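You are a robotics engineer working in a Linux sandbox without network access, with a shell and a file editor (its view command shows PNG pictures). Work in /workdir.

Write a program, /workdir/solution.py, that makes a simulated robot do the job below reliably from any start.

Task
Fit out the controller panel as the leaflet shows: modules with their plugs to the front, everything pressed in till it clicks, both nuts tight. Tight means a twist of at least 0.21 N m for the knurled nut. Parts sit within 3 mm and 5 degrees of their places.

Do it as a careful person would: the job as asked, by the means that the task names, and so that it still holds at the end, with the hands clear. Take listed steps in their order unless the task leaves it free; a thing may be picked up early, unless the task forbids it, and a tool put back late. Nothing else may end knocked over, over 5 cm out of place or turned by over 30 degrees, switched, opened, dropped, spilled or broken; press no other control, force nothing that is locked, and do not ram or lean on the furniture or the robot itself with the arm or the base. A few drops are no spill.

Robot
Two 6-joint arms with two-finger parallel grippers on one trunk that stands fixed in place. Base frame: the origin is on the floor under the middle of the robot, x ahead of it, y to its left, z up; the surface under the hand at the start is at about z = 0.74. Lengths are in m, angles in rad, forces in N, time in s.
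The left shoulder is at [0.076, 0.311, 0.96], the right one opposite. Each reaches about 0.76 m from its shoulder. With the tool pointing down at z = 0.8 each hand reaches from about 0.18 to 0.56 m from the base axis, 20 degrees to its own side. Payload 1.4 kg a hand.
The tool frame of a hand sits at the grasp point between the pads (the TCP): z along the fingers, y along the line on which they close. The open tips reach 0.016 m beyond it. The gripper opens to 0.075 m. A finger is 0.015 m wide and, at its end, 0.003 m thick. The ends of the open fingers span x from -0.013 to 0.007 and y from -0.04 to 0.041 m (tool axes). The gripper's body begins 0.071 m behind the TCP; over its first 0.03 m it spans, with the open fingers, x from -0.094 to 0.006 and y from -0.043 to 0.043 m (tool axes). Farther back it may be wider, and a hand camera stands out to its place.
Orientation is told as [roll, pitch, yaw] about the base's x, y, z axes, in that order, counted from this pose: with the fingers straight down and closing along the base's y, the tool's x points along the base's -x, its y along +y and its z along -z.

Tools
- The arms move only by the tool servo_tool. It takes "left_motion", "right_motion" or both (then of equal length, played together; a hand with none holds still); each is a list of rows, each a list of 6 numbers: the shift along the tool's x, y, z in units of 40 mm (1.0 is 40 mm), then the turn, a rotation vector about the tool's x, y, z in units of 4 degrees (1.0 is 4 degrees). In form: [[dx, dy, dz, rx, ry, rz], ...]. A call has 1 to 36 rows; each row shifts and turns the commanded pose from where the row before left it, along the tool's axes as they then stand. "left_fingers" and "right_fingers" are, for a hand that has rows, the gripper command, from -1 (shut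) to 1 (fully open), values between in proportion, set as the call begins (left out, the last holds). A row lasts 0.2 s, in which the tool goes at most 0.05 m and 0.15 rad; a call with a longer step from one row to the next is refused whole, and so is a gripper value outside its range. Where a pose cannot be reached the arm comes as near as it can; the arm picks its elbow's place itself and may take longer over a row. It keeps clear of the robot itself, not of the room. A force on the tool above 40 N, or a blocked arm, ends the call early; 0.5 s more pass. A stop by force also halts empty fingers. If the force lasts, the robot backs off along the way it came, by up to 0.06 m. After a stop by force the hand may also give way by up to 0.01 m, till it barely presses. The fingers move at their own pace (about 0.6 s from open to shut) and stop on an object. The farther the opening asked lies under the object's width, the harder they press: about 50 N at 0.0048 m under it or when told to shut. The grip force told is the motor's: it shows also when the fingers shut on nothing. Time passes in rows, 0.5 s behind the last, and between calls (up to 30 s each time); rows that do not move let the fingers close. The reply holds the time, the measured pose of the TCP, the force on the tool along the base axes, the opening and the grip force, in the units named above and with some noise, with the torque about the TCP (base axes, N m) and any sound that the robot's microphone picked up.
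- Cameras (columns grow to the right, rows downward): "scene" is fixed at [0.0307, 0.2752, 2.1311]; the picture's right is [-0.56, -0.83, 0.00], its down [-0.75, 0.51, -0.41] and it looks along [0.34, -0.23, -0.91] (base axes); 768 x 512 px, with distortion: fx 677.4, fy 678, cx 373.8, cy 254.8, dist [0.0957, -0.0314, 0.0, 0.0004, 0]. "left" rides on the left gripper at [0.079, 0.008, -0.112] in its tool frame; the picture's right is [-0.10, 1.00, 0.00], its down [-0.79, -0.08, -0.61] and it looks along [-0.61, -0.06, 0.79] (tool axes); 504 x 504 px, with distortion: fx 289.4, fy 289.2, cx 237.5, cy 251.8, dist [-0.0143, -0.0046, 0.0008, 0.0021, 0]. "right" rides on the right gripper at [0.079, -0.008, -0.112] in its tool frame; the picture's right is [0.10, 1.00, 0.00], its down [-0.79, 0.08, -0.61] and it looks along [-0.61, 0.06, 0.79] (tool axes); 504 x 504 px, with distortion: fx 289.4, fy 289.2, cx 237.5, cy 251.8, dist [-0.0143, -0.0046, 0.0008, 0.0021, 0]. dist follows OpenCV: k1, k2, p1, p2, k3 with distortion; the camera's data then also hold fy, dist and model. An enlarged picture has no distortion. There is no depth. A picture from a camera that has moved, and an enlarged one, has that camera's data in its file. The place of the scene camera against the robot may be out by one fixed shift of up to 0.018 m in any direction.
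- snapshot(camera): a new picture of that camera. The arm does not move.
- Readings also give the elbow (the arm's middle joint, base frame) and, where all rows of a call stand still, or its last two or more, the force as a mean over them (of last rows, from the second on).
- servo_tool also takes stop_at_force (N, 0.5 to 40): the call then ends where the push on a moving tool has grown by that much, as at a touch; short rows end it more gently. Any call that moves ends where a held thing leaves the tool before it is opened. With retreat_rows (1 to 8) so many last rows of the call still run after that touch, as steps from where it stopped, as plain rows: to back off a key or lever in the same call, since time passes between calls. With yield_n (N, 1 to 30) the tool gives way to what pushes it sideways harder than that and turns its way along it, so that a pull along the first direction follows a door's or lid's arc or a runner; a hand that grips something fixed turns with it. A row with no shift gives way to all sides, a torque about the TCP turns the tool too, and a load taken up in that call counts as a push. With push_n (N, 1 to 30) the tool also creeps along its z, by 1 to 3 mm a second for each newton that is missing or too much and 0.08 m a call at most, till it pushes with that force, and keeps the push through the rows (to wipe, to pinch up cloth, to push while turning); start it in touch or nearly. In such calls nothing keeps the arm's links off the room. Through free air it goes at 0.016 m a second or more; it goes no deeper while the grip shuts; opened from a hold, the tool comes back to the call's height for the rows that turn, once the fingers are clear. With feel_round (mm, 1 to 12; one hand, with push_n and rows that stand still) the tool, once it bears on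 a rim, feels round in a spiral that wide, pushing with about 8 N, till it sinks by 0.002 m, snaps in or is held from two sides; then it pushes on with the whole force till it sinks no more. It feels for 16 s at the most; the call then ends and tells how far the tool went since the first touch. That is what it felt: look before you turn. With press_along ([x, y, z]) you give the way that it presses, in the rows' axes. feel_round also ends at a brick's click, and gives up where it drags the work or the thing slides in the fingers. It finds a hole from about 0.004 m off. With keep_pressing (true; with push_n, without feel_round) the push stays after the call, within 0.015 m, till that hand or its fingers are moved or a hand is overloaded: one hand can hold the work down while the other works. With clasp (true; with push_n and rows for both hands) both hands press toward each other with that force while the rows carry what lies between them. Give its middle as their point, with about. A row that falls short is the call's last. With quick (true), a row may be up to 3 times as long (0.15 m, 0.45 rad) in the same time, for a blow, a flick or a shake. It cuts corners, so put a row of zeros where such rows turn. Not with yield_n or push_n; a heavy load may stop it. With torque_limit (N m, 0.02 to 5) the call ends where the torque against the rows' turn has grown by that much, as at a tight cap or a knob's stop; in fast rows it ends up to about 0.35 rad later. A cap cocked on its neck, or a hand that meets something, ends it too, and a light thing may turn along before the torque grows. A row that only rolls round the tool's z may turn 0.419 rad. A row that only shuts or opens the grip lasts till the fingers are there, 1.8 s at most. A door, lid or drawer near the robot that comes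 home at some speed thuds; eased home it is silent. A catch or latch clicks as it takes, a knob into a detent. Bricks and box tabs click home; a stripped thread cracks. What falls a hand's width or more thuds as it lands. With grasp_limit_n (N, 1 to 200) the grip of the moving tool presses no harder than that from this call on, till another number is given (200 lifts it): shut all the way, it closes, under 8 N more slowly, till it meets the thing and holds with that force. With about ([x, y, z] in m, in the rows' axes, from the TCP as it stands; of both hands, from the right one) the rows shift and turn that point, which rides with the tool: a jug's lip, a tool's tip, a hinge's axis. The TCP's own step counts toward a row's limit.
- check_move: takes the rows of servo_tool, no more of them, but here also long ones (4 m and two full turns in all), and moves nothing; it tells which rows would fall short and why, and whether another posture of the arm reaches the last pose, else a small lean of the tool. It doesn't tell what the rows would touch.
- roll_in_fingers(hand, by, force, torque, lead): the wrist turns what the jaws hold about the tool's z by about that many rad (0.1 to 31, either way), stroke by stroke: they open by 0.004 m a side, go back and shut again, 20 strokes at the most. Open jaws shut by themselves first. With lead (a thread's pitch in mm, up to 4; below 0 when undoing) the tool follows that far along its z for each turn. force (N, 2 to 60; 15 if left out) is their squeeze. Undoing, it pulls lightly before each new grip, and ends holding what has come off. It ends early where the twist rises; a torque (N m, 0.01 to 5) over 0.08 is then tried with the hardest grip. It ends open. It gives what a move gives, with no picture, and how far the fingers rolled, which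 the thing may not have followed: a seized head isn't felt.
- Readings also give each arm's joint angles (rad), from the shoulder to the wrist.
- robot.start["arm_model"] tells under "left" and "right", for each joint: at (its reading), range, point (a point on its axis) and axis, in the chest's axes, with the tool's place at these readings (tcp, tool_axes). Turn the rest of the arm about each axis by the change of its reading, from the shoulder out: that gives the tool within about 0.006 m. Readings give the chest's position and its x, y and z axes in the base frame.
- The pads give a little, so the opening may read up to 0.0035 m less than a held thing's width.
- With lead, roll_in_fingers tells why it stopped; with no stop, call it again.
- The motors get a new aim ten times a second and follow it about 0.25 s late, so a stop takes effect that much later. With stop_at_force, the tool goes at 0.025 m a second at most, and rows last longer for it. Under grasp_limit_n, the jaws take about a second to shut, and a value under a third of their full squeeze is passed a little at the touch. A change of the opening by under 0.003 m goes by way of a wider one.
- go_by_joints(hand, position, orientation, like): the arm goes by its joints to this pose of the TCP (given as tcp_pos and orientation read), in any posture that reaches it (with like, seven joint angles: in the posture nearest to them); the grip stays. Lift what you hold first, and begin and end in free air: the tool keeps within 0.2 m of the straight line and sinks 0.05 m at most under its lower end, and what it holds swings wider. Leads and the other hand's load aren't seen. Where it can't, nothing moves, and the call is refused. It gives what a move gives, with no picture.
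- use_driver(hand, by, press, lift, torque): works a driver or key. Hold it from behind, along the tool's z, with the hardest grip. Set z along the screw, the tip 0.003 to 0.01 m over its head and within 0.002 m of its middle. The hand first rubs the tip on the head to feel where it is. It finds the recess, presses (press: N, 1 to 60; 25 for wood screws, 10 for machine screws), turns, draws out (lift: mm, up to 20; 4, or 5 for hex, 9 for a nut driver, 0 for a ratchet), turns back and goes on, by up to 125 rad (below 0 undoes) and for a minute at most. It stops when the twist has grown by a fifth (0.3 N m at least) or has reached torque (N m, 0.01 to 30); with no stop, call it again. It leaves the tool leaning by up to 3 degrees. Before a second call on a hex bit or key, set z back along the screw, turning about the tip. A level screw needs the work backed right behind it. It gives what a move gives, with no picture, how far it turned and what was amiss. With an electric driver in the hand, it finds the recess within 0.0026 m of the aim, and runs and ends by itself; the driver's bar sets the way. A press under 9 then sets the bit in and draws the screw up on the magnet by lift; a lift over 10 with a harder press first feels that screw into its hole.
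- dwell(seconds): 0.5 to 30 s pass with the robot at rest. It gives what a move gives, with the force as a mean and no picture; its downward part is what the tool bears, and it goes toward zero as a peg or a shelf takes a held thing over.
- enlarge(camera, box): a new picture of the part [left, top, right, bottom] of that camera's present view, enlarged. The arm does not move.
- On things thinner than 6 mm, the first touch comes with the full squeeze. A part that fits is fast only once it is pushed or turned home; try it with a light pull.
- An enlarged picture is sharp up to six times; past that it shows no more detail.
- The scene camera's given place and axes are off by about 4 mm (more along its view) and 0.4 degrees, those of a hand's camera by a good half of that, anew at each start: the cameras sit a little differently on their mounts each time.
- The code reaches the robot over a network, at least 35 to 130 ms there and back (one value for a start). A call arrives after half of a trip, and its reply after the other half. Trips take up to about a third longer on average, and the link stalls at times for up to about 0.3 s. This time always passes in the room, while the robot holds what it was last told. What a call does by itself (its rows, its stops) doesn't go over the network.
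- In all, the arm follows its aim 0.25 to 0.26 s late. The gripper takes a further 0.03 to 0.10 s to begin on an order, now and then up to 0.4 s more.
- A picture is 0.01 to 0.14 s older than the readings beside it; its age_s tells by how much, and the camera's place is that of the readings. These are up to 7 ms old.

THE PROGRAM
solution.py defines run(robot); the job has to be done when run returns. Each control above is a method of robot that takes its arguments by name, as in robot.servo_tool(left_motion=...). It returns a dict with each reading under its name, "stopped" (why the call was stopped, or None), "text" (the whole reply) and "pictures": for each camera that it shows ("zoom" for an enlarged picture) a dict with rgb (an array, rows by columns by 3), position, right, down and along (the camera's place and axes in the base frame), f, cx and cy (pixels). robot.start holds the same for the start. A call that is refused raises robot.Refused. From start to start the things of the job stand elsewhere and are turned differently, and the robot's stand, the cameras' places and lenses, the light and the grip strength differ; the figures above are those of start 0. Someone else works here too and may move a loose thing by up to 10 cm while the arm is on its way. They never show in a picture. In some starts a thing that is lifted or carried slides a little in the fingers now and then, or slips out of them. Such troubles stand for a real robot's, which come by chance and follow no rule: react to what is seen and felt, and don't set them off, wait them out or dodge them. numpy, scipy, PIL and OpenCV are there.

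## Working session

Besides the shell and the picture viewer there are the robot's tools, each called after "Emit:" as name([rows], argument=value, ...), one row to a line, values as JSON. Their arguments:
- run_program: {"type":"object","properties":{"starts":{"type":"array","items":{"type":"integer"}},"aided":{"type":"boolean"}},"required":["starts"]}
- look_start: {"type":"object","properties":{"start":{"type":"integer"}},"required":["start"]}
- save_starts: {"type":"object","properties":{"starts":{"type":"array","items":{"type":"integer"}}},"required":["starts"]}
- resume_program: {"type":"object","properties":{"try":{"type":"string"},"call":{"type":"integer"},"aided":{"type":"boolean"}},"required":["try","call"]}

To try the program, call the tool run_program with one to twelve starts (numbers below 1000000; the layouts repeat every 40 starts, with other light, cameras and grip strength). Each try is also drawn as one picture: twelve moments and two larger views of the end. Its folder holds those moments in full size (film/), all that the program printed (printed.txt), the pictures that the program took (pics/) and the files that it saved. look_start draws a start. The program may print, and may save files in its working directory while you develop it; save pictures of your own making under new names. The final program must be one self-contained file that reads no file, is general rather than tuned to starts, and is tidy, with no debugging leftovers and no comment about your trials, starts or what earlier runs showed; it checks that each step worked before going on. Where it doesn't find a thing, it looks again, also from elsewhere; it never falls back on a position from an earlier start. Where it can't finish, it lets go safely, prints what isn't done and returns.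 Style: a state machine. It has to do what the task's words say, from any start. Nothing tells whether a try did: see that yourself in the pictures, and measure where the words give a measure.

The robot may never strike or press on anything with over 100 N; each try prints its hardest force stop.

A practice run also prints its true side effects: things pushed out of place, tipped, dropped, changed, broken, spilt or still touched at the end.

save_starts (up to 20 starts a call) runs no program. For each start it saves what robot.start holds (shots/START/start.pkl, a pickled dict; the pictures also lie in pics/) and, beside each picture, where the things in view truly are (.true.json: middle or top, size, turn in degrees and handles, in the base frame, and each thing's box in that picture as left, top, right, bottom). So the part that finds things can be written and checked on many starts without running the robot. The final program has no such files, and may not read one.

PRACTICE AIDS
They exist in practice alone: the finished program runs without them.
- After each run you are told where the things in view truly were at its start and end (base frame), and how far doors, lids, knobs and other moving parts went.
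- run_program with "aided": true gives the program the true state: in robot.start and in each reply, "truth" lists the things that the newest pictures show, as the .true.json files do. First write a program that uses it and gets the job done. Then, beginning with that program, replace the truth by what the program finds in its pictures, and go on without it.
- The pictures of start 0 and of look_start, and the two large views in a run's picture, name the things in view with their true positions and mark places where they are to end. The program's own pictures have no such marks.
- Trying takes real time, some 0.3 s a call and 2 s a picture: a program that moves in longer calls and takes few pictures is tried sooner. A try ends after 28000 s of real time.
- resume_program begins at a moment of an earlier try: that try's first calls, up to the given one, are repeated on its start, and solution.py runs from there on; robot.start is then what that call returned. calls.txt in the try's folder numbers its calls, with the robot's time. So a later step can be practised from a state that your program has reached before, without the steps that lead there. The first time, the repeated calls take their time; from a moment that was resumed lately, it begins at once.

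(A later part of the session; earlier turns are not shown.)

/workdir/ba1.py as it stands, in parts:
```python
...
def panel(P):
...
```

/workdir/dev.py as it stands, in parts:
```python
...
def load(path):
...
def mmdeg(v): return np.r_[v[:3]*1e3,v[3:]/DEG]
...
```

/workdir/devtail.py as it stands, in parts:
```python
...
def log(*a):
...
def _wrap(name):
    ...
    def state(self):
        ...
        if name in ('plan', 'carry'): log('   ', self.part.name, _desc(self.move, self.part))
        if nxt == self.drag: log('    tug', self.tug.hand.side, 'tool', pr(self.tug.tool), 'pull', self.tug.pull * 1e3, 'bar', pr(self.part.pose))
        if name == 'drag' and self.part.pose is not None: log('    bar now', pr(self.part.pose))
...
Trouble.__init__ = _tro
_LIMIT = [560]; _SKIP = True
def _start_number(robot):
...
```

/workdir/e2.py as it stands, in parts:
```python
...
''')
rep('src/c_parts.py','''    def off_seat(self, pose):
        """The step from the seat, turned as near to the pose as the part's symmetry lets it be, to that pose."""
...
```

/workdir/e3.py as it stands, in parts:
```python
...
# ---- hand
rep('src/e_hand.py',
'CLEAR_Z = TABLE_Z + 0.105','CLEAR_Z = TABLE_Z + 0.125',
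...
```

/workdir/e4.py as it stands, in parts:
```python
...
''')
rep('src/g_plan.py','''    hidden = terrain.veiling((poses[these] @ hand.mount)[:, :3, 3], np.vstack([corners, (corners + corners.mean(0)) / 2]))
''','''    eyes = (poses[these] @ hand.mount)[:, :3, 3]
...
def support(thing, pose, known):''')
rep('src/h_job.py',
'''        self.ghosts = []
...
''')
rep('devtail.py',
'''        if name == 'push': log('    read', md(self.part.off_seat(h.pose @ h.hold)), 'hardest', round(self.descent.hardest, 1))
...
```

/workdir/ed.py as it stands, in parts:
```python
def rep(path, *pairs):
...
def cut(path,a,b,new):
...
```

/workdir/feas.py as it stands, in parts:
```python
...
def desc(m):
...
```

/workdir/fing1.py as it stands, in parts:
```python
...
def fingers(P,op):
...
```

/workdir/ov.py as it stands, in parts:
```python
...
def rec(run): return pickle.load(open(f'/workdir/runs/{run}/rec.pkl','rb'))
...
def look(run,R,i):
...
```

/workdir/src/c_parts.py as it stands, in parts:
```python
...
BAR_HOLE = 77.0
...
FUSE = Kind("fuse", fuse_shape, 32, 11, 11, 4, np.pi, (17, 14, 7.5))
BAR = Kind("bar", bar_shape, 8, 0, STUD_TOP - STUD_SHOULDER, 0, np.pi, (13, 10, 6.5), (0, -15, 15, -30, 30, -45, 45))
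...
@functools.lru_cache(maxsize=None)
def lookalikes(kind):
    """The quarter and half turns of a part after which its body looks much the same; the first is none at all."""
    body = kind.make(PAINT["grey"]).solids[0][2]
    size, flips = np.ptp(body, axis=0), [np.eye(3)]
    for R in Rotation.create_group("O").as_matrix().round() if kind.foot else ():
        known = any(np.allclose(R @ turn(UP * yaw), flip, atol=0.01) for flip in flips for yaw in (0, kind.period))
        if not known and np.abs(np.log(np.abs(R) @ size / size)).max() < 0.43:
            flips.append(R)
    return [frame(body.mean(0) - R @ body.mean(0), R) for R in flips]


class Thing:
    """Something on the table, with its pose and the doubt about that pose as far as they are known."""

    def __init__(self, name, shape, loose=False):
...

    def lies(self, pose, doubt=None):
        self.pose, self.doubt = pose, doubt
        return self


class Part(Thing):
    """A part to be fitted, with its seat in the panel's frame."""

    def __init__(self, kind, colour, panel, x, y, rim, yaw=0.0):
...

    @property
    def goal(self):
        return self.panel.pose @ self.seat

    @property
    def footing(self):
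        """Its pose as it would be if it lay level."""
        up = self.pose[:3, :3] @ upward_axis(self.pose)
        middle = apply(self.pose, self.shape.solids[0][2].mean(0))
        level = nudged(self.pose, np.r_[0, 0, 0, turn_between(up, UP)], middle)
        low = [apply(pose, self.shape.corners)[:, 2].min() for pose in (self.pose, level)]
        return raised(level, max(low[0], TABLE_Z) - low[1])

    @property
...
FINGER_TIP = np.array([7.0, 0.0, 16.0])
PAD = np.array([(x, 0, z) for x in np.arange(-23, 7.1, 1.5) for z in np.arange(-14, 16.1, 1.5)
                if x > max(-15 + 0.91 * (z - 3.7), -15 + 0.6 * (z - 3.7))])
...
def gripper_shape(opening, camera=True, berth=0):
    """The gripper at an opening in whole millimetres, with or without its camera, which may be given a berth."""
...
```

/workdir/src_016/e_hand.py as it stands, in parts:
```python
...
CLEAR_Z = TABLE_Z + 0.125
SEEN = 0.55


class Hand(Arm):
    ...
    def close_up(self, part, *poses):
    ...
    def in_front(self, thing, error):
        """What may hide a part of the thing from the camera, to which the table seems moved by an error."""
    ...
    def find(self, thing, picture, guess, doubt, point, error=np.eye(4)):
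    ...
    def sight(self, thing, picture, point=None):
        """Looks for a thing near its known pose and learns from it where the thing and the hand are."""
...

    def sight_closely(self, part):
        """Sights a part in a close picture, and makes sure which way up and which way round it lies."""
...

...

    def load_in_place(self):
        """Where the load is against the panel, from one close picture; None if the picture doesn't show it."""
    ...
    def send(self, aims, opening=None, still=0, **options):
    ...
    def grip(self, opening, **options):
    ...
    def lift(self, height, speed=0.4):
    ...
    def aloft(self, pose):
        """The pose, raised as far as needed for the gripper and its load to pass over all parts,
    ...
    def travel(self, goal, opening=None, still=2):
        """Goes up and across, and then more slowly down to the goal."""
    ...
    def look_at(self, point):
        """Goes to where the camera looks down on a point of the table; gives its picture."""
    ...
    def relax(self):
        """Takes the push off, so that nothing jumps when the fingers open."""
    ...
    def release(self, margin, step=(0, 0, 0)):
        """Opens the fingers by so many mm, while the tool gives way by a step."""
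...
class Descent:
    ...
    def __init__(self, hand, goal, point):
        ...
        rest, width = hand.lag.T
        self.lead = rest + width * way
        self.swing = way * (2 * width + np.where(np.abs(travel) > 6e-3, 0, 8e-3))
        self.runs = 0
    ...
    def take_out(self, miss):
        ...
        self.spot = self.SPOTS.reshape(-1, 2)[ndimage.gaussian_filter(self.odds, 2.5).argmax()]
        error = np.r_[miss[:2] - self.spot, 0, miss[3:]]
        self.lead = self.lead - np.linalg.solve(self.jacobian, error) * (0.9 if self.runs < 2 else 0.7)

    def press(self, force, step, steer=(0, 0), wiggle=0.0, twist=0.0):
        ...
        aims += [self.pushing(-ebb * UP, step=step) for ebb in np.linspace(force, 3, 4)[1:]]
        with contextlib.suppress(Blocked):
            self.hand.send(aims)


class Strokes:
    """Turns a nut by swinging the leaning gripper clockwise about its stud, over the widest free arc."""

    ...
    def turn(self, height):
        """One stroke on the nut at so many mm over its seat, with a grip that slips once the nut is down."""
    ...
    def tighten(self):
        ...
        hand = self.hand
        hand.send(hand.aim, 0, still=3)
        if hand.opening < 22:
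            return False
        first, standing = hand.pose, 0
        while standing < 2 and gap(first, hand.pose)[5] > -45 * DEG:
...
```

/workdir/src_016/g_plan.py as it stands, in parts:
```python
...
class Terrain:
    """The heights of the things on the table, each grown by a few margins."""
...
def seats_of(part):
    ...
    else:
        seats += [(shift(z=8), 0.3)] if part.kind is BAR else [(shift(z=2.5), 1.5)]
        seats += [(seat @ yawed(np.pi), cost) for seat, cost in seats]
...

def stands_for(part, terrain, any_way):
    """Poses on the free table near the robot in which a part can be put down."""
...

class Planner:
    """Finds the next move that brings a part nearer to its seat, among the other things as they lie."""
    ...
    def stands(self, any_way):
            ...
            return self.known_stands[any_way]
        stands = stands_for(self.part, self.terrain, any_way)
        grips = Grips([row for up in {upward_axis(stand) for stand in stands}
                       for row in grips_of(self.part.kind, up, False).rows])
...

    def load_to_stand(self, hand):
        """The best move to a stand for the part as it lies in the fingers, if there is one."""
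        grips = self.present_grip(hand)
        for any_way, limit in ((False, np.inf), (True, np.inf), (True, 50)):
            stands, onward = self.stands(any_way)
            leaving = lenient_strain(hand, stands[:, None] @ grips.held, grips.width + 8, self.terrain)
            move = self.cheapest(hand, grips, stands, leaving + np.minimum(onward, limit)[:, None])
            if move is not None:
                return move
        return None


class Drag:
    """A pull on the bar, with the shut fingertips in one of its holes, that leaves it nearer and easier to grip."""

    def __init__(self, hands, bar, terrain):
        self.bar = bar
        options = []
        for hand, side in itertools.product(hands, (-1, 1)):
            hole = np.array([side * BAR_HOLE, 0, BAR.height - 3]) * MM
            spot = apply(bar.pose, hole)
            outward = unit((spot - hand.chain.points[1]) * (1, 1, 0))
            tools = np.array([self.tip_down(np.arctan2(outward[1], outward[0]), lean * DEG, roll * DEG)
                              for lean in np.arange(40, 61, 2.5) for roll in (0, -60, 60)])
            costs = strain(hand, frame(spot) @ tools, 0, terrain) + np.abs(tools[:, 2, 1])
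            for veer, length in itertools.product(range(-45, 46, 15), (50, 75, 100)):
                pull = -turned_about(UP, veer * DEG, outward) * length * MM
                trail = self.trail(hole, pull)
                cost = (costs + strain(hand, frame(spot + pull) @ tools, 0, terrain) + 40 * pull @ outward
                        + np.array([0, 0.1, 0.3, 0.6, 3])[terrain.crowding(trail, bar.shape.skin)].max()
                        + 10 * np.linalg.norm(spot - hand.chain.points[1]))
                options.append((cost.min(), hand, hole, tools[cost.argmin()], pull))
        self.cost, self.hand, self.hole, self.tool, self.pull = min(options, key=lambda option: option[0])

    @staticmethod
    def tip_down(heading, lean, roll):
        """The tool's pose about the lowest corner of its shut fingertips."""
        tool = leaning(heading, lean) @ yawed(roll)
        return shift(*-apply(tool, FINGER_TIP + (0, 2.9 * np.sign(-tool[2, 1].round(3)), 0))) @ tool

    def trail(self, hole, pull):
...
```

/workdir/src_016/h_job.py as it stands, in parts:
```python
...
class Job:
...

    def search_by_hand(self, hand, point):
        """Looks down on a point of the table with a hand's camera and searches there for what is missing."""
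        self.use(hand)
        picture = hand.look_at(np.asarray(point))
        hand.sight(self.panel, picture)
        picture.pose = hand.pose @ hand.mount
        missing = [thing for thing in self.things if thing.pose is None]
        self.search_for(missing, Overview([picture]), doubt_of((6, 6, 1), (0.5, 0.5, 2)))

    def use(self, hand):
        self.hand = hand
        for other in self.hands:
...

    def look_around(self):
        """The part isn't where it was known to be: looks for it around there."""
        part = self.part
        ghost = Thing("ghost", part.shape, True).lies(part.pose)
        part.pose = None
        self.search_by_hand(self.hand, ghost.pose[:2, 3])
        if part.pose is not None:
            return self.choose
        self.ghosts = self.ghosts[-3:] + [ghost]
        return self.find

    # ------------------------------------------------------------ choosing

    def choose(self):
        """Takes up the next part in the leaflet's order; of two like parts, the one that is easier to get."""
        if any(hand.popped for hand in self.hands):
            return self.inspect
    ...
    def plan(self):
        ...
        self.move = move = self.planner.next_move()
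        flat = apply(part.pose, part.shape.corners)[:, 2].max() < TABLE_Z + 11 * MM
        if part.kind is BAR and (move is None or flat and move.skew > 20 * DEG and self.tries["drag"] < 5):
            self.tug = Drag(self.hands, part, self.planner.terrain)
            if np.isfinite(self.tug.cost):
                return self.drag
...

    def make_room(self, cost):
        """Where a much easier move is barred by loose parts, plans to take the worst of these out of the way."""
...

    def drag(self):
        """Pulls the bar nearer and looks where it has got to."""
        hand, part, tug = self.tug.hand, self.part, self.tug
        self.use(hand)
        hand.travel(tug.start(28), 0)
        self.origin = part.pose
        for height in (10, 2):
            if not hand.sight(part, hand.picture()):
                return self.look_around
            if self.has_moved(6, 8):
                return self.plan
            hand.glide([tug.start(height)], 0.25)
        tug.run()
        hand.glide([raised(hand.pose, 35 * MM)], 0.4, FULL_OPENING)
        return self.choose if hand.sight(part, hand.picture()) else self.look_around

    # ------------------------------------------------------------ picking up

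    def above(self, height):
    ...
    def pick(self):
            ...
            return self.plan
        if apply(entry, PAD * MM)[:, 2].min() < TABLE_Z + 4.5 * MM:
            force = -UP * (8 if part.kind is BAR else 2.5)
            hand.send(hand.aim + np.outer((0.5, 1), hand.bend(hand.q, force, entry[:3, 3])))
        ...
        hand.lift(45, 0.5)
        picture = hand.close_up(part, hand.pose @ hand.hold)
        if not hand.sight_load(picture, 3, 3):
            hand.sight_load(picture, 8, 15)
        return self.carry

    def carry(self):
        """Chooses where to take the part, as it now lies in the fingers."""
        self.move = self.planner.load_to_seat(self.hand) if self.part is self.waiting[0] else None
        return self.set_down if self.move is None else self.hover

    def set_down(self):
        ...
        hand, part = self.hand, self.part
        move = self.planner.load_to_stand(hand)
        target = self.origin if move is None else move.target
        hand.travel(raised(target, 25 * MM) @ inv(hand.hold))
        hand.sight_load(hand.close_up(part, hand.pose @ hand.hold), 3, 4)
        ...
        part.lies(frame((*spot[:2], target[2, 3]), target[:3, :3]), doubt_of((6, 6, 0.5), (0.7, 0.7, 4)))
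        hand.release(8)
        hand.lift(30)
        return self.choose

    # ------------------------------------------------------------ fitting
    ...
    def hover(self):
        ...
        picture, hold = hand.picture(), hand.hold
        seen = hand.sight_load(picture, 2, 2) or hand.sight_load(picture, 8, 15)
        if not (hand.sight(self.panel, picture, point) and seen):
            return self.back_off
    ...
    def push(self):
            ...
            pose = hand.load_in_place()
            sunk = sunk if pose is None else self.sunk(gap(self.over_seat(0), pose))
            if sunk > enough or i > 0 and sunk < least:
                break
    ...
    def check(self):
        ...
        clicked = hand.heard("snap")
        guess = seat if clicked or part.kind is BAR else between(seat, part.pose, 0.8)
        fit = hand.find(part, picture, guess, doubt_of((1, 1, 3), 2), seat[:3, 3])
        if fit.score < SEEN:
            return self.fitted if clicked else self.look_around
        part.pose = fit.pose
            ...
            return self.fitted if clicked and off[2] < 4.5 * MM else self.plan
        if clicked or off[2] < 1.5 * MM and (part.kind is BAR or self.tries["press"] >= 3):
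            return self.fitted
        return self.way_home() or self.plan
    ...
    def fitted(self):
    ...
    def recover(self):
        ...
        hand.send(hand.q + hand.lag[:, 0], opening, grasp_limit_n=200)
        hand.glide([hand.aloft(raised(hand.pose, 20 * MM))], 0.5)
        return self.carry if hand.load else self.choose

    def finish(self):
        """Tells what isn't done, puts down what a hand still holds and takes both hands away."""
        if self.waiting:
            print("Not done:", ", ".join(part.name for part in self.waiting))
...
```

View /workdir/v/a.png

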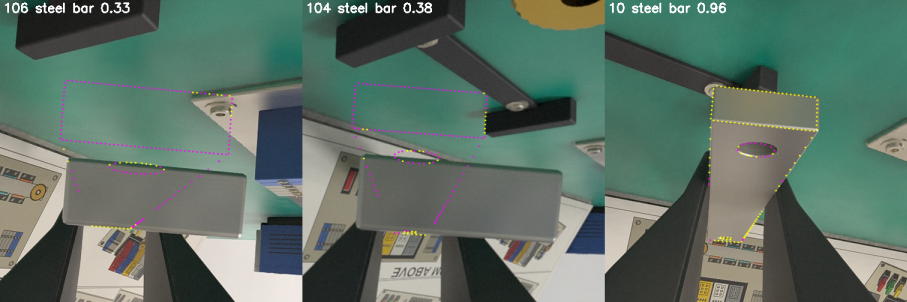

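```bash
cd /workdir; cat > at6.py <<'E'
from ov import *
S=bar_shape(PAINT['tin'])
for run,i in (('014_start12',106),('014_start12',108),('014_start7',104),('014_start7',106)):
    R=rec(run); pics,_,O,L=look(run,R,i); o=[]
    for dz in (-5,5,10):
        g=raised(L['guess'],dz*MM); f=find_pose(pics,S,g,L['doubt'],L['pivot'],O); o.append(f'{dz}: {f.score:.2f}/{f.count} {mmdeg(gap_at(L["guess"],f.pose,L["pivot"])).round(0)}')
    print(run,i,*o)
E
python at6.py
```

```text
014_start12 106 -5: 0.50/174 [ 1.  1.  1. -1.  1.  0.] 5: 0.44/174 [ 2.  1.  6.  3. -2.  0.] 10: 0.75/108 [-1. -2.  8. -2.  2. -0.]
014_start12 108 -5: 0.46/79 [-0.  2. -4.  1. -0. -0.] 5: 0.81/42 [ 0. -4.  5. -4.  0.  0.] 10: 0.95/41 [-0. -2.  6. -3.  0. -0.]
014_start7 104 -5: 0.32/170 [ 7.  7. -1.  1. -1.  1.] 5: 0.91/124 [-1. -1.  5. -3.  2.  0.] 10: 0.71/99 [ 4.  5.  9.  0. -0.  1.]
014_start7 106 -5: 0.35/84 [ 0.  0. -0.  2. -0.  0.] 5: 0.82/51 [ -0.  -2.  -9. -12.   0.   0.] 10: 0.92/49 [-0. -5.  7. -2.  0. -0.]
```

```bash
cd /workdir; python - <<'E'
from ed import *
# --- parts
cut('src/c_parts.py','def lookalikes','class Thing','''def lookalikes(kind):
    """The turns of a part after which its body looks much the same; the first is none at all."""
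    body = kind.make(PAINT["grey"]).solids[0][2]
    size, flips = np.ptp(body, axis=0), [np.eye(3)]
    for R in Rotation.create_group("O").as_matrix().round() if kind.foot else ():
        known = any(np.allclose(R @ turn(UP * yaw), flip, atol=0.01) for flip in flips for yaw in (0, kind.period))
        if not known and np.abs(np.log(np.abs(R) @ size / size)).max() < 0.43:
            flips.append(R)
    if kind is BAR:
        flips += [turn([roll * DEG, 0, 0]) for roll in (-30, 30, 90)]
    return [frame(body.mean(0) - R @ body.mean(0), R) for R in flips]


''')
rep('src/c_parts.py','''        """Its pose as it would be if it lay level."""
        up = self.pose[:3, :3] @ upward_axis(self.pose)
        middle = apply(self.pose, self.shape.solids[0][2].mean(0))
        level = nudged(self.pose, np.r_[0, 0, 0, turn_between(up, UP)], middle)
        low = [apply(pose, self.shape.corners)[:, 2].min() for pose in (self.pose, level)]
        return raised(level, max(low[0], TABLE_Z) - low[1])
''','''        """Its pose as it would be if it lay level. The bar may lie on the table or up on its rest."""
        up = self.pose[:3, :3] @ upward_axis(self.pose)
        level = nudged(self.pose, np.r_[0, 0, 0, turn_between(up, UP)], self.middle)
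        low, level_low = (apply(pose, self.shape.corners)[:, 2].min() for pose in (self.pose, level))
        if self.kind is BAR:
            low = level_low if level_low > TABLE_Z + 4.5 * MM else TABLE_Z
        return raised(level, max(low, TABLE_Z) - level_low)
''','''    @property
    def footing(self):''','''    @property
    def middle(self):
        return apply(self.pose, self.shape.solids[0][2].mean(0))

    @property
    def footing(self):''')

# --- hand
cut('src/e_hand.py','    def sight_closely','    def load_in_place','''    def other_way_up(self, part, picture, pose):
        """A pose with the part another way up or round, if one fits the picture plainly better than this one."""
        picture.pose = self.pose @ self.mount
        middle = apply(pose, part.shape.solids[0][2].mean(0))
        fits = [fit_pose([picture], part.shape, pose @ flip, doubt_of(6, 3), self.in_front(part, np.eye(4)),
                         (14, 8, 4, 3), pivot=middle) for flip in lookalikes(part.kind)]
        merits = [fit.count * (fit.score - SEEN) for fit in fits]
        best = fits[np.argmax(merits)]
        return best.pose if max(merits) > merits[0] + 12 and best.score > PLAIN else None

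    def sight_closely(self, part):
        """Sights a part in a close picture, and makes sure which way up and which way round it lies."""
        picture = self.close_up(part, part.pose)
        seen = self.sight(part, picture)
        other = self.other_way_up(part, picture, part.pose)
        if other is not None:
            part.lies(other, doubt_of(2, 2))
        return seen or other is not None

    def sight_load(self, picture, slide, twist, error=np.eye(4), least=SEEN, rises=(0,)):
        """Finds how the load lies in the fingers, where it may have slid by so many mm and degrees.
        Where the opening is no wider than the load, its sides lie flat on the pads."""
        body = self.load.shape.solids[0][2]
        axis = self.hold[:3, np.abs(self.hold[1, :3]).argmax()]
        squaring = turn_between(axis * np.sign(axis[1]), np.eye(3)[1])
        flat = nudged(self.hold, np.r_[0, 0, 0, squaring], np.zeros(3))
        sides = apply(flat, body)[:, 1]
        pose = self.pose
        if self.opening < np.ptp(sides) / MM + 0.3 and (np.linalg.norm(squaring) < ASLANT or self.load.kind is not BAR):
            hold = frame((0, -sides.mean(), 0)) @ flat
            doubt = doubt_of((slide, 0.6, slide), (0.7, twist, 0.7), pose[:3, :3])
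        else:
            hold, doubt = self.hold, doubt_of((slide, 1.5, slide), 2 * twist, pose[:3, :3])
        fit = max((self.find(self.load, picture, raised(pose @ hold, rise * MM), doubt, pose[:3, 3], error)
                   for rise in rises), key=lambda fit: fit.score)
        if fit.score > least:
            self.hold = inv(pose) @ fit.pose
        return fit.score > least

    def search_load(self, picture, slide):
        """Finds the load in the fingers, also where it has slid far. The bar may have rolled, too."""
        if self.load.kind is not BAR:
            return self.sight_load(picture, slide, slide) or self.sight_load(picture, 8, 15)
        if self.sight_load(picture, slide, slide, least=PLAIN):
            return True
        rolled = self.other_way_up(self.load, picture, self.pose @ self.hold)
        if rolled is not None:
            self.hold = inv(self.pose) @ rolled
        return rolled is not None or self.sight_load(picture, 8, 15, rises=(-5, 0, 5, 10))

    @property
    def holds_firmly(self):
        """Whether the load lies squarely and deep enough in the fingers."""
        lowest = apply(inv(self.hold), PAD * MM)[:, 2].min()
        return self.load.kind is not BAR or abs(self.hold[1, 2]) < ASLANT and lowest < (BAR.height - 4.5) * MM

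''')
rep('src/e_hand.py','SEEN = 0.55\n','SEEN, PLAIN = 0.55, 0.75\nASLANT = 15 * DEG\n',
'''        self.lead = rest + width * way
''','''        self.lead = self.friction = rest + width * way
''',
'''        error = np.r_[miss[:2] - self.spot, 0, miss[3:]]
        self.lead = self.lead - np.linalg.solve(self.jacobian, error) * (0.9 if self.runs < 2 else 0.7)
''','''        error = np.r_[miss[:2] - self.spot, 0, miss[3:]] * (0.9 if self.runs < 2 else 0.7)
        offset = self.jacobian @ (self.lead - self.friction) - error
        limit = np.repeat([14 * MM, 9 * DEG], 3)
        self.lead = self.friction + np.linalg.solve(self.jacobian, np.clip(offset, -limit, limit))
''')

# --- planning
rep('src/g_plan.py','''        seats += [(shift(z=8), 0.3)] if part.kind is BAR else [(shift(z=2.5), 1.5)]''',
'''        seats += [(shift(z=8), 0.3), (shift(z=12), 2)] if part.kind is BAR else [(shift(z=2.5), 1.5)]''')
cut('src/g_plan.py','def stands_for','class Planner','''def stands_for(points, turns, terrain):
    """Poses on the free table near the robot for a thing with these points, turned these ways."""
    stands = [frame((x, y, TABLE_Z - (points @ R.T)[:, 2].min()), turn(UP * yaw * DEG) @ R)
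              for R in turns for x in (0.36, 0.43) for y in np.linspace(-0.24, 0.24, 5) for yaw in range(0, 360, 30)]
    stands = np.reshape(stands, (-1, 4, 4))
    return stands[terrain.crowding(stands, points[::4]) == 0]


''')
rep('src/g_plan.py','''        stands = stands_for(self.part, self.terrain, any_way)
''','''        turns = [(0, 0, 0)] if self.part.kind is not FUSE else []
        if any_way and self.part.kind.foot:
            turns += [(90, 0, 0), (-90, 0, 0), (0, 90, 0), (0, -90, 0)]
        stands = stands_for(self.part.shape.skin, [turn(np.array(rotvec) * DEG) for rotvec in turns], self.terrain)
''')
cut('src/g_plan.py','    def load_to_stand',None,'''    def load_to_stand(self, hand):
        """The best move to a stand for the part as it lies in the fingers, if there is one."""
        grips = self.present_grip(hand)
        for any_way, limit in ((False, np.inf), (True, np.inf), (True, 50)):
            stands, onward = self.stands(any_way)
            leaving = lenient_strain(hand, stands[:, None] @ grips.held, grips.width + 8, self.terrain)
            move = self.cheapest(hand, grips, stands, leaving + np.minimum(onward, limit)[:, None])
            if move is not None:
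                return move
        return None

    def load_to_table(self, hand):
        """The best move to a free spot for the part as it hangs, till it or the fingers touch the table."""
        grips = self.present_grip(hand)
        points = np.vstack([self.part.shape.skin, apply(grips.held[0], gripper_shape(grips.width[0] + 8).corners)])
        spots = stands_for(points, [(hand.pose @ hand.hold)[:3, :3]], self.terrain)
        poses = raised(spots, 1 * MM)[:, None] @ grips.held
        return self.cheapest(hand, grips, spots, lenient_strain(hand, poses, grips.width + 8, self.terrain))


class Drag:
    """A stroke with the shut fingertips that leaves the bar easier to grip.
    Where it lies flat it is pulled nearer by a hole; where it leans or stands on edge it is pushed over."""

    def __init__(self, hands, bar, things):
        self.bar = bar
        self.hooked = tilt_of(bar.pose) < ASLANT
        terrain = Terrain([thing for thing in things if thing is not bar])
        self.obstacles = Terrain([thing for thing in things if thing is not bar and (thing.loose or not self.hooked)])
        options = []
        for hand in hands:
            for spot, way, cost in self.pulls(hand) if self.hooked else self.pushes():
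                outward = spot - hand.chain.points[1]
                tools = np.array([self.tip_down(np.arctan2(outward[1], outward[0]), lean * DEG, roll * DEG)
                                  for lean in np.arange(40, 61, 2.5) for roll in (0, -60, 60)])
                path = np.array([frame(spot + share * way) @ tools for share in np.linspace(0, 1, 6)])
                costs = strain(hand, path, 0, terrain).max(0) + np.abs(tools[:, 2, 1]) + 10 * np.linalg.norm(outward)
                options.append((cost + costs.min(), hand, apply(inv(bar.pose), spot), way, tools[costs.argmin()]))
        self.cost, self.hand, self.spot, self.way, self.tool = min(options, key=lambda option: option[0])

    def crowding(self, poses):
        return np.array([0, 0.1, 0.3, 0.6, 2.5])[self.obstacles.crowding(poses, self.bar.shape.skin)].max()

    def pulls(self, hand):
        """Where to hook the bar and the way to pull it, with what that costs."""
        for side, veer, length in itertools.product((-1, 1), range(-45, 46, 15), (50, 75, 100)):
            hole = np.array([side * BAR_HOLE, 0, BAR.height - 3]) * MM
            spot = apply(self.bar.pose, hole)
            inward = unit((hand.chain.points[1] - spot) * (1, 1, 0))
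            way = turned_about(UP, veer * DEG, inward) * length * MM
            yield spot - 2 * MM * unit(way), way, self.crowding(self.trail(hole, way)) - 40 * way @ inward

    def pushes(self):
        """Where to begin a push on the bar's upper edge and the way to push, with what that costs."""
        bar = self.bar
        along, top = bar.pose[:3, 0], apply(bar.pose, bar.shape.corners)[:, 2].max()
        for side, station in itertools.product((-1, 1), range(-60, 61, 20)):
            across = side * unit(np.cross(UP, along))
            if across @ bar.pose[:3, 2] * bar.pose[2, 2] > -0.15:
                width = np.ptp(apply(bar.pose, bar.shape.corners) @ across)
                spot = bar.middle + station * MM * along - across * (width / 2 + 10 * MM)
                fallen = frame((*(bar.middle + 15 * MM * across)[:2], TABLE_Z)) @ yawed(yaw_of(bar.pose))
                yield np.r_[spot[:2], top - 6.5 * MM], 26 * MM * across, abs(station) / 40 + self.crowding(fallen[None])

    @staticmethod
    def tip_down(heading, lean, roll):
        """The tool's pose about the lowest corner of its shut fingertips."""
        tool = leaning(heading, lean) @ yawed(roll)
        return shift(*-apply(tool, FINGER_TIP + (0, 2.9 * np.sign(-tool[2, 1].round(3)), 0))) @ tool

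    def trail(self, hole, way):
        """The bar's poses as it trails behind the hole."""
        poses = [self.bar.footing]
        for _ in range(5):
            spot, tail = apply(poses[-1], [hole, hole * (-0.55, 0, 1)])
            swing = angle_about(UP, spot - tail, spot + way / 5 - tail)
            poses.append(nudged(poses[-1], np.r_[way / 5, UP * swing], spot))
        return np.array(poses[1:])

    def start(self, height):
        return frame(apply(self.bar.pose, self.spot) + height * MM * UP) @ self.tool

    def run(self):
        hand, spot = self.hand, apply(self.bar.pose, self.spot)
        shares = np.r_[0, 0, np.linspace(0, 1, 16), 1, 1, 1]
        postures = hand.solve(np.array([frame(share * self.way) @ self.start(0) for share in shares]))
        down = np.minimum(np.minimum(3 + 3 * np.arange(21), 8), 2 + 2 * np.arange(21)[::-1]) * self.hooked
        forces = np.outer(down, -UP) + np.outer(down * (0 < shares) / 2, unit(self.way))
        with contextlib.suppress(Blocked):
            hand.send(hand.aims_for(postures) + [hand.bend(q, force, spot + share * self.way)
                                                 for q, force, share in zip(postures, forces, shares)])
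        hand.relax()
        self.bar.pose = frame(self.way / 2) @ self.bar.pose
''')

# --- job
rep('src/h_job.py','''        flat = apply(part.pose, part.shape.corners)[:, 2].max() < TABLE_Z + 11 * MM
        if part.kind is BAR and (move is None or flat and move.skew > 20 * DEG and self.tries["drag"] < 5):
            self.tug = Drag(self.hands, part, self.planner.terrain)
''','''        if part.kind is BAR and (move is None or self.hard_to_grip(move) and self.tries["drag"] < 8):
            self.tug = Drag(self.hands, part, self.things)
''','''    def make_room(self, cost):''','''    def hard_to_grip(self, move):
        """Whether the bar doesn't lie flat, or the fingers would have to turn it far where they have little hold."""
        low = self.part.footing[2, 3] < TABLE_Z + 4.5 * MM
        return tilt_of(self.part.pose) > ASLANT or move.skew > 20 * DEG and (low or len(self.failures) > 2)

    def make_room(self, cost):''')
cut('src/h_job.py','    def drag(self):','    # ------------------------------------------------------------ picking up','''    def drag(self):
        """Pulls the bar nearer or pushes it over."""
        hand, part, tug = self.tug.hand, self.part, self.tug
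        self.use(hand)
        hand.travel(tug.start(32), 0)
        self.origin = part.pose
        for height in (12, 2 * tug.hooked):
            if not hand.sight(part, hand.picture()):
                return self.look_around
            if self.has_moved(10, 8):
                return self.plan
            hand.glide([tug.start(height)], 0.25)
        tug.run()
        hand.lift(35)
        self.failures.clear()
        return self.look_around

''')
rep('src/h_job.py','''        hand.send(hand.aim, 0, still=3)
        if not move.width - 4.5 < hand.opening < move.width + 7:
            hand.grip(min(move.span + 12, FULL_OPENING))
''','''        with contextlib.suppress(Blocked):
            hand.send(hand.aim, 0, still=3)
        if not move.width - 4.5 < hand.opening < move.width + 7:
            hand.relax()
            hand.grip(min(move.span + 12, FULL_OPENING))
''','''        picture = hand.close_up(part, hand.pose @ hand.hold)
        if not hand.sight_load(picture, 3, 3):
            hand.sight_load(picture, 8, 15)
        return self.carry
''','''        hand.search_load(hand.close_up(part, hand.pose @ hand.hold), 3)
        return self.carry
''','''        self.move = self.planner.load_to_seat(self.hand) if self.part is self.waiting[0] else None
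''','''        ready = self.part is self.waiting[0] and (self.hand.holds_firmly or self.tries["set_down"] > 3)
        self.move = self.planner.load_to_seat(self.hand) if ready else None
''','''        move = self.planner.load_to_stand(hand)
        target = self.origin if move is None else move.target
''','''        stand = self.planner.load_to_stand(hand)
        move = stand or self.planner.load_to_table(hand)
        target = self.origin if move is None else move.target
''','''        hand.release(8)
        hand.lift(30)
        return self.choose
''','''        hand.release(8)
        hand.lift(30)
        return self.choose if stand else self.look_around
''','''        seen = hand.sight_load(picture, 2, 2) or hand.sight_load(picture, 8, 15)
''','''        seen = hand.search_load(picture, 2)
''','''            sunk = sunk if pose is None else self.sunk(gap(self.over_seat(0), pose))
            if sunk > enough''','''            miss = self.miss if pose is None else gap(self.over_seat(0), pose)
            if np.linalg.norm(miss[:2]) > 8 * MM:
                return self.back_off
            sunk = sunk if pose is None else self.sunk(miss)
            if sunk > enough''','''        guess = seat if clicked or part.kind is BAR else between(seat, part.pose, 0.8)
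        fit = hand.find(part, picture, guess, doubt_of((1, 1, 3), 2), seat[:3, 3])
        if fit.score < SEEN:
''','''        shares = (0,) if clicked else (0, 0.5, 1) if part.kind is BAR else (0.8,)
        fit = max((hand.find(part, picture, between(seat, part.pose, share), doubt_of((1, 1, 3), 2), seat[:3, 3])
                   for share in shares), key=lambda fit: fit.score)
        if fit.score < (PLAIN if part.kind is BAR else SEEN):
''','''        if clicked or off[2] < 1.5 * MM and (part.kind is BAR or self.tries["press"] >= 3):
''','''        level = part.kind is BAR and tilt_of(fit.pose) < 1.5 * DEG
        if clicked or off[2] < 1.5 * MM and (level or self.tries["press"] >= 3):
''','''        hand.glide([hand.aloft(raised(hand.pose, 20 * MM))], 0.5)
        return self.carry if hand.load else self.choose
''','''        hand.glide([hand.aloft(raised(hand.pose, 20 * MM))], 0.5)
        if hand.load:
            return self.carry
        lying = self.part in self.waiting and self.part.pose is not None and not self.part.started
        return self.look_around if lying else self.choose
''')
cut('src/h_job.py','    def search_by_hand','    def use(','''    def search_by_hand(self, hand, point):
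        """Looks down on a point of the table with a hand's camera and searches there for what is missing."""
        self.use(hand)
        picture = hand.look_at(np.asarray(point))
        hand.sight(self.panel, picture)
        picture.pose = hand.pose @ hand.mount
        missing = [thing for thing in self.things if thing.pose is None]
        self.search_for(missing, Overview([picture]), doubt_of((6, 6, 1), (0.5, 0.5, 2)))
        return picture

''')
cut('src/h_job.py','    def look_around','    # ------------------------------------------------------------ choosing','''    def look_around(self):
        """The part isn't where it was known to be: looks for it around there, on the table and up on the panel."""
        hand, part = self.hand, self.part
        ghost = Thing("ghost", part.shape, True).lies(part.pose)
        part.pose = None
        picture = self.search_by_hand(hand, ghost.pose[:2, 3])
        if np.linalg.norm(ghost.pose[:2, 3] - part.goal[:2, 3]) < 25 * MM:
            fit = hand.find(part, picture, ghost.pose, doubt_of(5, 5), ghost.pose[:3, 3])
            if fit.score > PLAIN:
                part.lies(fit.pose, fit.doubt + doubt_of(2, 1))
        if part.pose is not None:
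            return self.choose
        self.ghosts = self.ghosts[-3:] + [ghost]
        return self.find

''')
rep('devtail.py',"'pull', self.tug.pull * 1e3","'hooked', self.tug.hooked, 'spot', self.tug.spot * 1e3, 'way', self.tug.way * 1e3, 'cost', round(self.tug.cost, 1)")
E
cat t13.py
```

```text
"""plans through the Job's own plan state"""
from pw import *
from feas import world
NUTS={0:[(552,-339),(718,-380)],1:[(562,-355),(673,-372)],2:[(633,-369),(424,-288)],3:[(609,-373),(555,-348)],5:[(622,-300),(575,-354)],6:[(552,-305),(593,-379)],7:[(624,-277),(570,-364)],8:[(440,-226),(621,-311)],9:[(607,-341),(444,-256)],10:[(545,-336),(534,-385)],11:[(612,-310),(768,-272)],12:[(579,-358),(566,-299)],13:[(543,-369),(595,-294)],14:[(725,-289),(547,-366)],17:[(577,-318),(550,-396)],18:[(567,-343),(676,-377)],4:[(640,-340),(580,-370)]}
def job(n):
    r,panel,parts,things=world(n); j=Job(r); j.panel.lies(panel.pose,panel.doubt)
    for a,b in zip(j.parts+j.fixtures,parts+things[-3:]): a.lies(b.pose,b.doubt)
    for p,xy in zip(j.parts[18:],NUTS.get(n,NUTS[3])): p.pose=frame([xy[0]*1e-3,xy[1]*1e-3,.74])
    return j
if __name__=='__main__':
  for n in eval(sys.argv[1]):
    j=job(n); out=[]; t=time.time()
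    for i,p in enumerate(j.parts):
        if p.pose is not None and i in eval(sys.argv[2]):
            o=f'{i}:'; worst=0
            for k in range(6):
                s=j.plan().__name__
                if s=='drag':
                    g=j.tug; o+=f' DRAG {g.hand.side[0]} lean{np.degrees(np.arccos(-g.tool[2,2])):.0f} roll{np.degrees(np.arcsin(g.tool[2,1])):.0f} pull{(g.pull[:2]*1e3).round()}'; p.pose=g.trail(g.hole,g.pull)[-1]; j.tries['drag']+=1; worst=9; continue
                m=j.move; o+=(' ' if j.part is p else f' [{j.part.name}] ')+desc(m,j.part); worst=max(worst,9 if m is None else m.cost)
                if m is None or 'dz' in desc(m,j.part): break
                j.part.pose=m.target; j.tries['set_down']+=1
            if worst>float(sys.argv[3]): out.append(o)
        j.part=p; j.fitted()
    print(n,' | '.join(out),f'{time.time()-t:.0f}s',flush=True)
```

```bash
cd /workdir; python - <<'E'
from ed import *
cut('src/c_parts.py','''        """Its pose as it would be if it lay level. The bar''','''    @property
    def started''','''        """Its pose as it would be if it lay level. The bar keeps its slope where it lies up on something."""
        righting = turn_between(self.pose[:3, :3] @ upward_axis(self.pose), UP)
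        level = nudged(self.pose, np.r_[0, 0, 0, righting], self.middle)
        low, level_low = (apply(pose, self.shape.corners)[:, 2].min() for pose in (self.pose, level))
        if self.kind is not BAR:
            return raised(level, max(low, TABLE_Z) - level_low)
        if level_low < TABLE_Z + 4.5 * MM:
            return raised(level, TABLE_Z - level_low)
        along = self.pose[:3, 0]
        return nudged(self.pose, np.r_[0, 0, 0, along * (along @ righting)], self.middle)

    @property
    def on_table(self):
        return self.footing[2, 3] < TABLE_Z + 0.1 * MM

''')
rep('src/h_job.py','''        low = self.part.footing[2, 3] < TABLE_Z + 4.5 * MM
        return tilt_of(self.part.pose) > ASLANT or move.skew > 20 * DEG and (low or len(self.failures) > 2)
''','''        bar = self.part
        return tilt_of(bar.pose) > ASLANT or move.skew > 20 * DEG and (bar.on_table or len(self.failures) > 2)
''','''        if apply(entry, PAD * MM)[:, 2].min() < TABLE_Z + 4.5 * MM:
''','''        if part.on_table and apply(entry, PAD * MM)[:, 2].min() < TABLE_Z + 4.5 * MM:
''')
rep('src/c_parts.py','''        return self.footing[2, 3] < TABLE_Z + 0.1 * MM
''','''        return apply(self.footing, self.shape.solids[0][2])[:, 2].min() < TABLE_Z + 4.5 * MM
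''')
rep('src/c_parts.py','''        flips += [turn([roll * DEG, 0, 0]) for roll in (-30, 30, 90)]''','''        flips += [turn([roll * DEG, 0, 0]) for roll in (-30, 30, 90)]''')
rep('src/g_plan.py','gripper_shape(grips.width[0] + 8).corners','gripper_shape(round(grips.width[0] + 8)).corners',
'''        self.hooked = tilt_of(bar.pose) < ASLANT
''','''        self.hooked = tilt_of(bar.pose) < ASLANT
''')
rep('src/c_parts.py','''    @property
    def goal(self):''','''    def lies(self, pose, doubt=None):
        """Notes where it is; the bar is the same either side up."""
        if self.kind is BAR and pose is not None and pose[2, 2] < 0:
            pose = pose @ shift(z=BAR.height) @ frame(R=TOOL_DOWN)
        return super().lies(pose, doubt)

    @property
    def goal(self):''')
E
cat > t14.py <<'E'
from t13 import *
def bar_at(x,y,yaw,roll,z=None,pitch=0):
    T=frame((x*MM,y*MM,0),turn(UP*yaw*DEG)@turn([0,pitch*DEG,0])@turn([roll*DEG,0,0]))@shift(z=-4)
    return raised(T,TABLE_Z+(z or 0)*MM-apply(T,bar_shape(PAINT['tin']).corners)[:,2].min())
for n,poses in ((10,[(697,-254,-83,-33),(695,-252,53,90),(680,-274,43,90),(710,-255,-83,0)]),(17,[(692,-277,-101,-29),(655,-330,41,0)]),(19,[(708,-222,-94,0)]),(4,[(773,-217,-97,0),(689,-257,81,0)]),(18,[(712,-250,-99,0)]),(12,[(670,-152,-111,0,0,5)]),(1,[(671,-246,-128,0,0,5)]),(0,[(667,-255,-88,0,10)])):
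    j=job(n)
    for p in j.parts[:17]: j.part=p; j.fitted()
    bar=j.parts[17]
    for a in poses:
        bar.lies(bar_at(*a),doubt_of(2,2)); j.tries.clear(); o=f'{n} {a} z-axis {bar.pose[:3,2].round(1)}:'; t=time.time()
        for k in range(4):
            s=j.plan().__name__
            if s=='drag':
                g=j.tug; o+=f"\n     {'HOOK' if g.hooked else 'PUSH'} {g.hand.side[0]} lean{np.degrees(np.arccos(-g.tool[2,2])):.0f} roll{np.degrees(np.arcsin(g.tool[2,1])):.0f} at {(g.start(0)@np.r_[FINGER_TIP*MM,1]*1e3).round()[:3]} way{(g.way[:2]*1e3).round()} c{g.cost:.1f}"; j.tries['drag']+=1
                bar.pose=g.trail(g.spot,g.way)[-1] if g.hooked else frame((*(bar.middle+15*MM*unit(g.way))[:2],TABLE_Z))@yawed(yaw_of(bar.pose)); continue
            o+='\n     '+desc(j.move,bar); break
        print(o,f'{time.time()-t:.0f}s',flush=True)
E
python t14.py
```

```text
10 (697, -254, -83, -33) z-axis [0.5 0.1 0.8]:
     PUSH r lean45 roll0 at [ 676. -257.  752.] way[26.  3.] c6.4
     HOOK r lean48 roll0 at [ 723. -329.  745.] way[-100.    3.] c3.0
     r55@52>90 a-29,0 d6 dz0 c6.9 2s
10 (695, -252, 53, 90) z-axis [ 0.8 -0.6  0. ]:
     PUSH r lean45 roll0 at [ 684. -244.  756.] way[ 21. -16.] c7.0
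     r45@38>90 a-0,0 d7 sk15 dz0 c7.0 1s
10 (680, -274, 43, 90) z-axis [ 0.7 -0.7  0. ]:
     PUSH r lean40 roll0 at [ 670. -264.  756.] way[ 18. -19.] c6.9
     r45@28>90 a-0,0 d7 sk15 dz0 c6.4 1s
10 (710, -255, -83, 0) z-axis [0. 0. 1.]:
     HOOK r lean48 roll0 at [ 721. -331.  745.] way[-100.    3.] c3.0
     r55@52>90 a-29,0 d6 dz0 c6.8 2s
17 (692, -277, -101, -29) z-axis [ 0.5 -0.1  0.9]:
     PUSH r lean45 roll0 at [ 675. -253.  751.] way[26. -5.] c6.9
     HOOK r lean43 roll0 at [ 694. -355.  745.] way[-98. -19.] c2.7
     r45@44>90 a0,-0 d7 dz0 c4.4 2s
17 (655, -330, 41, 0) z-axis [0. 0. 1.]:
     r45@41>90 a-0,0 d7 dz0 c4.4 0s
19 (708, -222, -94, 0) z-axis [0. 0. 1.]:
     HOOK r lean45 roll0 at [ 705. -298.  745.] way[-96. -28.] c2.8
     r45@50>90 a27,-0 d7 dz0 c6.6 2s
4 (773, -217, -97, 0) z-axis [0. 0. 1.]:
     HOOK r lean55 roll45 at [ 767. -292.  747.] way[-100.    0.] c4.4
     r45@28>90 a0,-0 d7 sk15 dz0 c7.0 1s
4 (689, -257, 81, 0) z-axis [0. 0. 1.]:
     HOOK r lean45 roll0 at [ 703. -182.  745.] way[-94.  34.] c3.4
     HOOK r lean40 roll0 at [ 609. -148.  745.] way[-100.   -0.] c2.2
     r45@-29>90 a55,-0 d7 dz0 c9.0 4s
18 (712, -250, -99, 0) z-axis [0. 0. 1.]:
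     HOOK r lean45 roll0 at [ 702. -326.  745.] way[-100.    2.] c2.7
     r45@41>90 a27,-0 d7 dz0 c7.2 2s
12 (670, -152, -111, 0, 0, 5) z-axis [-0.  -0.1  1. ]:
     r45@54>90 a0,-0 d7 sk15 dz0 c5.9 0s
1 (671, -246, -128, 0, 0, 5) z-axis [-0.1 -0.1  1. ]:
     r45@52>90 a0,-0 d7 dz0 c5.1 0s
0 (667, -255, -88, 0, 10) z-axis [0. 0. 1.]:
     r55@62>90 a-4,0 d13 sk30 dz8 c5.3 0s
```

```bash
cd /workdir; python - <<'E'
from ed import *
rep('src/g_plan.py','''        self.obstacles = Terrain([thing for thing in things if thing is not bar and (thing.loose or not self.hooked)])
''','''        self.obstacles = Terrain([thing for thing in things
                                  if thing is not bar and not (self.hooked and thing.name == "rest")])
''')
E
python t14.py | grep -A3 '^4 \|^19' | cut -c1-100; cat > plan.py <<'E'
_PLAN = {n: [17] for n in range(20)}
E
sed -i 's/^_LIMIT = \[560\]/_LIMIT = [420]/' devtail.py; python build.py starts.py plan.py devtail.py; awk '/== regrip blue/{f=1} f' runs/016_start13/log.txt | cut -c1-190 | head -48
```

```text
19 (708, -222, -94, 0) z-axis [0. 0. 1.]:
     HOOK r lean45 roll0 at [ 705. -298.  745.] way[-96. -28.] c2.8
     r45@50>90 a27,-0 d7 dz0 c6.6 2s
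4 (773, -217, -97, 0) z-axis [0. 0. 1.]:
     HOOK r lean55 roll45 at [ 767. -292.  747.] way[-100.    0.] c4.4
     r45@28>90 a0,-0 d7 sk15 dz0 c7.0 2s
4 (689, -257, 81, 0) z-axis [0. 0. 1.]:
     HOOK r lean45 roll0 at [ 703. -182.  745.] way[-94.  34.] c3.5
     HOOK r lean40 roll0 at [ 686. -280.  745.] way[-86. -51.] c4.4
     r50@78>90 a1,0 d6 dz0 c5.9 5s
2717 lines
[146 202s] == regrip blue module
[150 206s]    fit#74 blue module 0.66/131 d [ 0.9 -0.6  2.5 -0.2  0.2  0.1] prior [2. 2. 2. 2. 2. 2.] post [0.5 0.2 0.2 0.2 0.5 0.9] 0.3s
[152 208s]    fit#75 blue module 0.66/130 d [-0.  -0.4 -0.5 -0.3 -0.1 -0.1] prior [2. 2. 2. 2. 2. 2.] post [0.4 0.2 0.2 0.2 0.5 0.9] 0.3s
[154 211s]    fit#76 blue module 0.66/124 d [ 2.8  0.8  0.3 -0.5  0.9 -0. ] prior [2. 2. 2. 2. 2. 2.] post [0.4 0.1 0.1 0.2 0.4 1.1] 0.3s
[156 213s]    fit#77 blue module 0.30/30 d [-0.  -0.2 -0.   0.2  0.  -0.1] prior [2. 2. 2. 2. 2. 2.] post [2.  1.1 2.  1.1 2.  1.7] 0.2s
[158 216s]    >> servo_tool None left hand out of reach, approached as far as the arm can: row 1 (row 1: the arm is stretched; short by 0.0 m and 0.07 rad)
[158 216s]     TROUBLE out of reach
[158 216s] == recover blue module
[161 221s] == choose blue module
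[161 221s] == plan blue module
[161 221s]     blue module right lean 70 from 90 to 90 tip [ 0.  7. 44.] skew 0 seat dz 0 cost 5.3
[161 221s] == approach blue module
[165 233s]    fit#78 blue module 0.68/97 d [-0.5  2.  -5.1  0.6  0.8  0.4] prior [6.3 5.5 5.9 2.1 2.4 2.1] post [0.4 0.8 0.2 0.9 0.3 1.9] 0.2s
[165 233s] == pick blue module
[167 234s]    fit#79 blue module 0.80/170 d [0.8 0.6 4.4 0.8 0.2 0.2] prior [2.7 2.8 2.8 1.2 1.1 1.9] post [0.1 0.3 0.1 0.5 0.1 0.8] 0.2s
[171 240s]    fit#80 blue module 0.76/184 d [ 0.1 -0.9  1.9  7.5 -1.9  0.1] prior [0.6 3.  3.  3.  0.7 0.7] post [0.1 0.2 0.  0.6 0.1 0.6] 0.2s
[171 240s]     opening 55.9 hold vs plan [ 1.5  4.4 15.   7.5 -1.9 -0. ]
[171 240s] == carry blue module
[171 240s]     blue module right lean 68 to 90 tip [-1.  6. 28.] skew 0 seat dz 6 cost 9.7
[171 240s] == hover blue module
[174 244s]    fit#81 blue module 0.76/80 d [ 0.4  0.3 -0.2 -0.3 -1.1 -0. ] prior [0.6 2.  2.  2.  0.7 0.7] post [0.2 0.6 0.1 1.3 0.3 0.7] 0.1s
[174 244s]    fit#82 panel 0.69/580 d [ 6.2  1.9  2.2  0.4 -0.4 -0.1] prior [2.5 2.3 2.5 0.6 0.8 0.5] post [0.1 0.2 0.1 0.1 0.1 0.1] 0.6s
[176 246s]    fit#83 panel 0.84/94 d [-1.3  2.   0.2  0.1 -0.   0.3] prior [2.6 4.5 1.1 0.3 0.2 0.5] post [0.2 1.  0.5 0.2 0.1 0.1] 0.3s
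[176 246s]    fit#84 blue module 0.55/71 d [ 0.4 -0.9 -0.3 -0.  -0.9 -0.2] prior [0.6 1.  1.  1.  0.7 0.7] post [0.1 0.4 0.3 1.  0.5 0.7] 0.1s
[176 246s] == land blue module
[178 250s]    fit#85 panel 0.95/71 d [-0.1  1.8 -4.7  0.7  0.6  0.2] prior [2.  2.  2.  0.6 0.6 0.6] post [2.  1.9 1.1 0.5 0.2 0.6] 0.3s
[178 250s]    fit#86 blue module 0.55/46 d [-0.1 -0.2  0.4 -0.  -0.8 -0.4] prior [0.6 1.  1.  1.  0.7 0.7] post [0.3 0.8 0.4 1.  0.4 0.7] 0.1s
[178 250s]    fit#87 blue module 0.92/38 d [-0.3  3.2 -9.9  2.1 -0.  -0.1] prior [0.6 5.  5.  8.  0.7 0.7] post [0.6 3.6 1.6 7.3 0.4 0.7] 0.1s
[178 250s]     in place [-4.   3.1 -5.8  7.6  1.  -0.1]
[178 250s]     miss [ -4.    3.1 -15.8   1.6   1.   -0.1] F [8.1 0.3 3.7]
[178 250s] == push blue module
[179 253s]     pressed r lean 69 asked 7.0 step [-0. -0. -4.] got [59.4  6.4 -4.6] moved [ 3.3  0.8  5.7  0.4 -1.   0. ]
[180 253s]    fit#88 panel 0.80/80 d [-0.1  0.4 -1.   0.1 -0.2 -0.1] prior [2.  2.  2.  0.6 0.6 0.6] post [1.  1.8 1.1 0.5 0.2 0.5] 0.3s
[180 253s]    fit#89 blue module 0.00/0 d [ 0. -0. -0.  0.  0.  0.] prior [0.6 1.  1.  1.  0.7 0.7] post None 0.0s
[180 253s]    fit#90 blue module 0.00/0 d [ 0. -0. -0.  0.  0.  0.] prior [0.6 5.  5.  8.  0.7 0.7] post None 0.0s
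[180 253s]     in place [ 0.1  5.6 -3.6  8.6  0.8  0.2]
[180 253s]     read [ 0.1  6.  -4.6  8.8  0.6  0.2]
[180 253s] == regrip blue module
[184 257s]    fit#91 blue module 0.83/85 d [ 3.7 -4.9  4.4 -0.9 -1.   0. ] prior [2. 2. 2. 2. 2. 2.] post [0.2 0.6 0.2 1.4 0.5 1.6] 0.2s
[186 259s]    fit#92 blue module 0.82/110 d [ 0.   0.1 -0.4 -1.6 -0.6  0.3] prior [2. 2. 2. 2. 2. 2.] post [0.3 0.6 0.2 0.8 0.3 1.9] 0.0s
[188 260s]    fit#93 blue module 0.85/99 d [ 1.1  1.1 -1.4 -0.6  2.7  0. ] prior [2. 2. 2. 2. 2. 2.] post [0.3 0.6 0.2 0.9 0.3 1.6] 0.0s
[190 261s]    fit#94 blue module 0.83/77 d [ 0.6 -0.4  7.3 -0.7  0.1 -0.5] prior [2. 2. 2. 2. 2. 2.] post [0.3 0.6 0.2 1.6 0.6 1.5] 0.2s
[192 263s]    fit#95 panel 0.95/113 d [ 5.9 -4.7 -0.5 -0.2 -0.3 -0.7] prior [1.9 1.9 2.  0.3 0.5 0.3] post [0.3 1.4 0.3 0.1 0.1 0.2] 0.4s
[192 263s]    fit#96 blue module 0.79/74 d [-0.2 -0.6  0.6 -0.2  1.4  0.4] prior [0.6 2.  2.  2.  0.7 0.7] post [0.1 0.5 0.2 1.7 0.4 0.6] 0.1s
[192 263s]     regripped 55.9 depth 23.7 miss [ 0.4 -0.1 -3.3  5.1  0.6  1.4]
[192 263s] == push blue module
[193 266s]    >> servo_tool None heard: snap
[193 266s]     pressed r lean 71 asked 16.0 step [-0. -0. -8.] got [186.   27.6  -5.1] moved [-7.2  8.  -6.7 -2.7 -0.5  0.2]
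```

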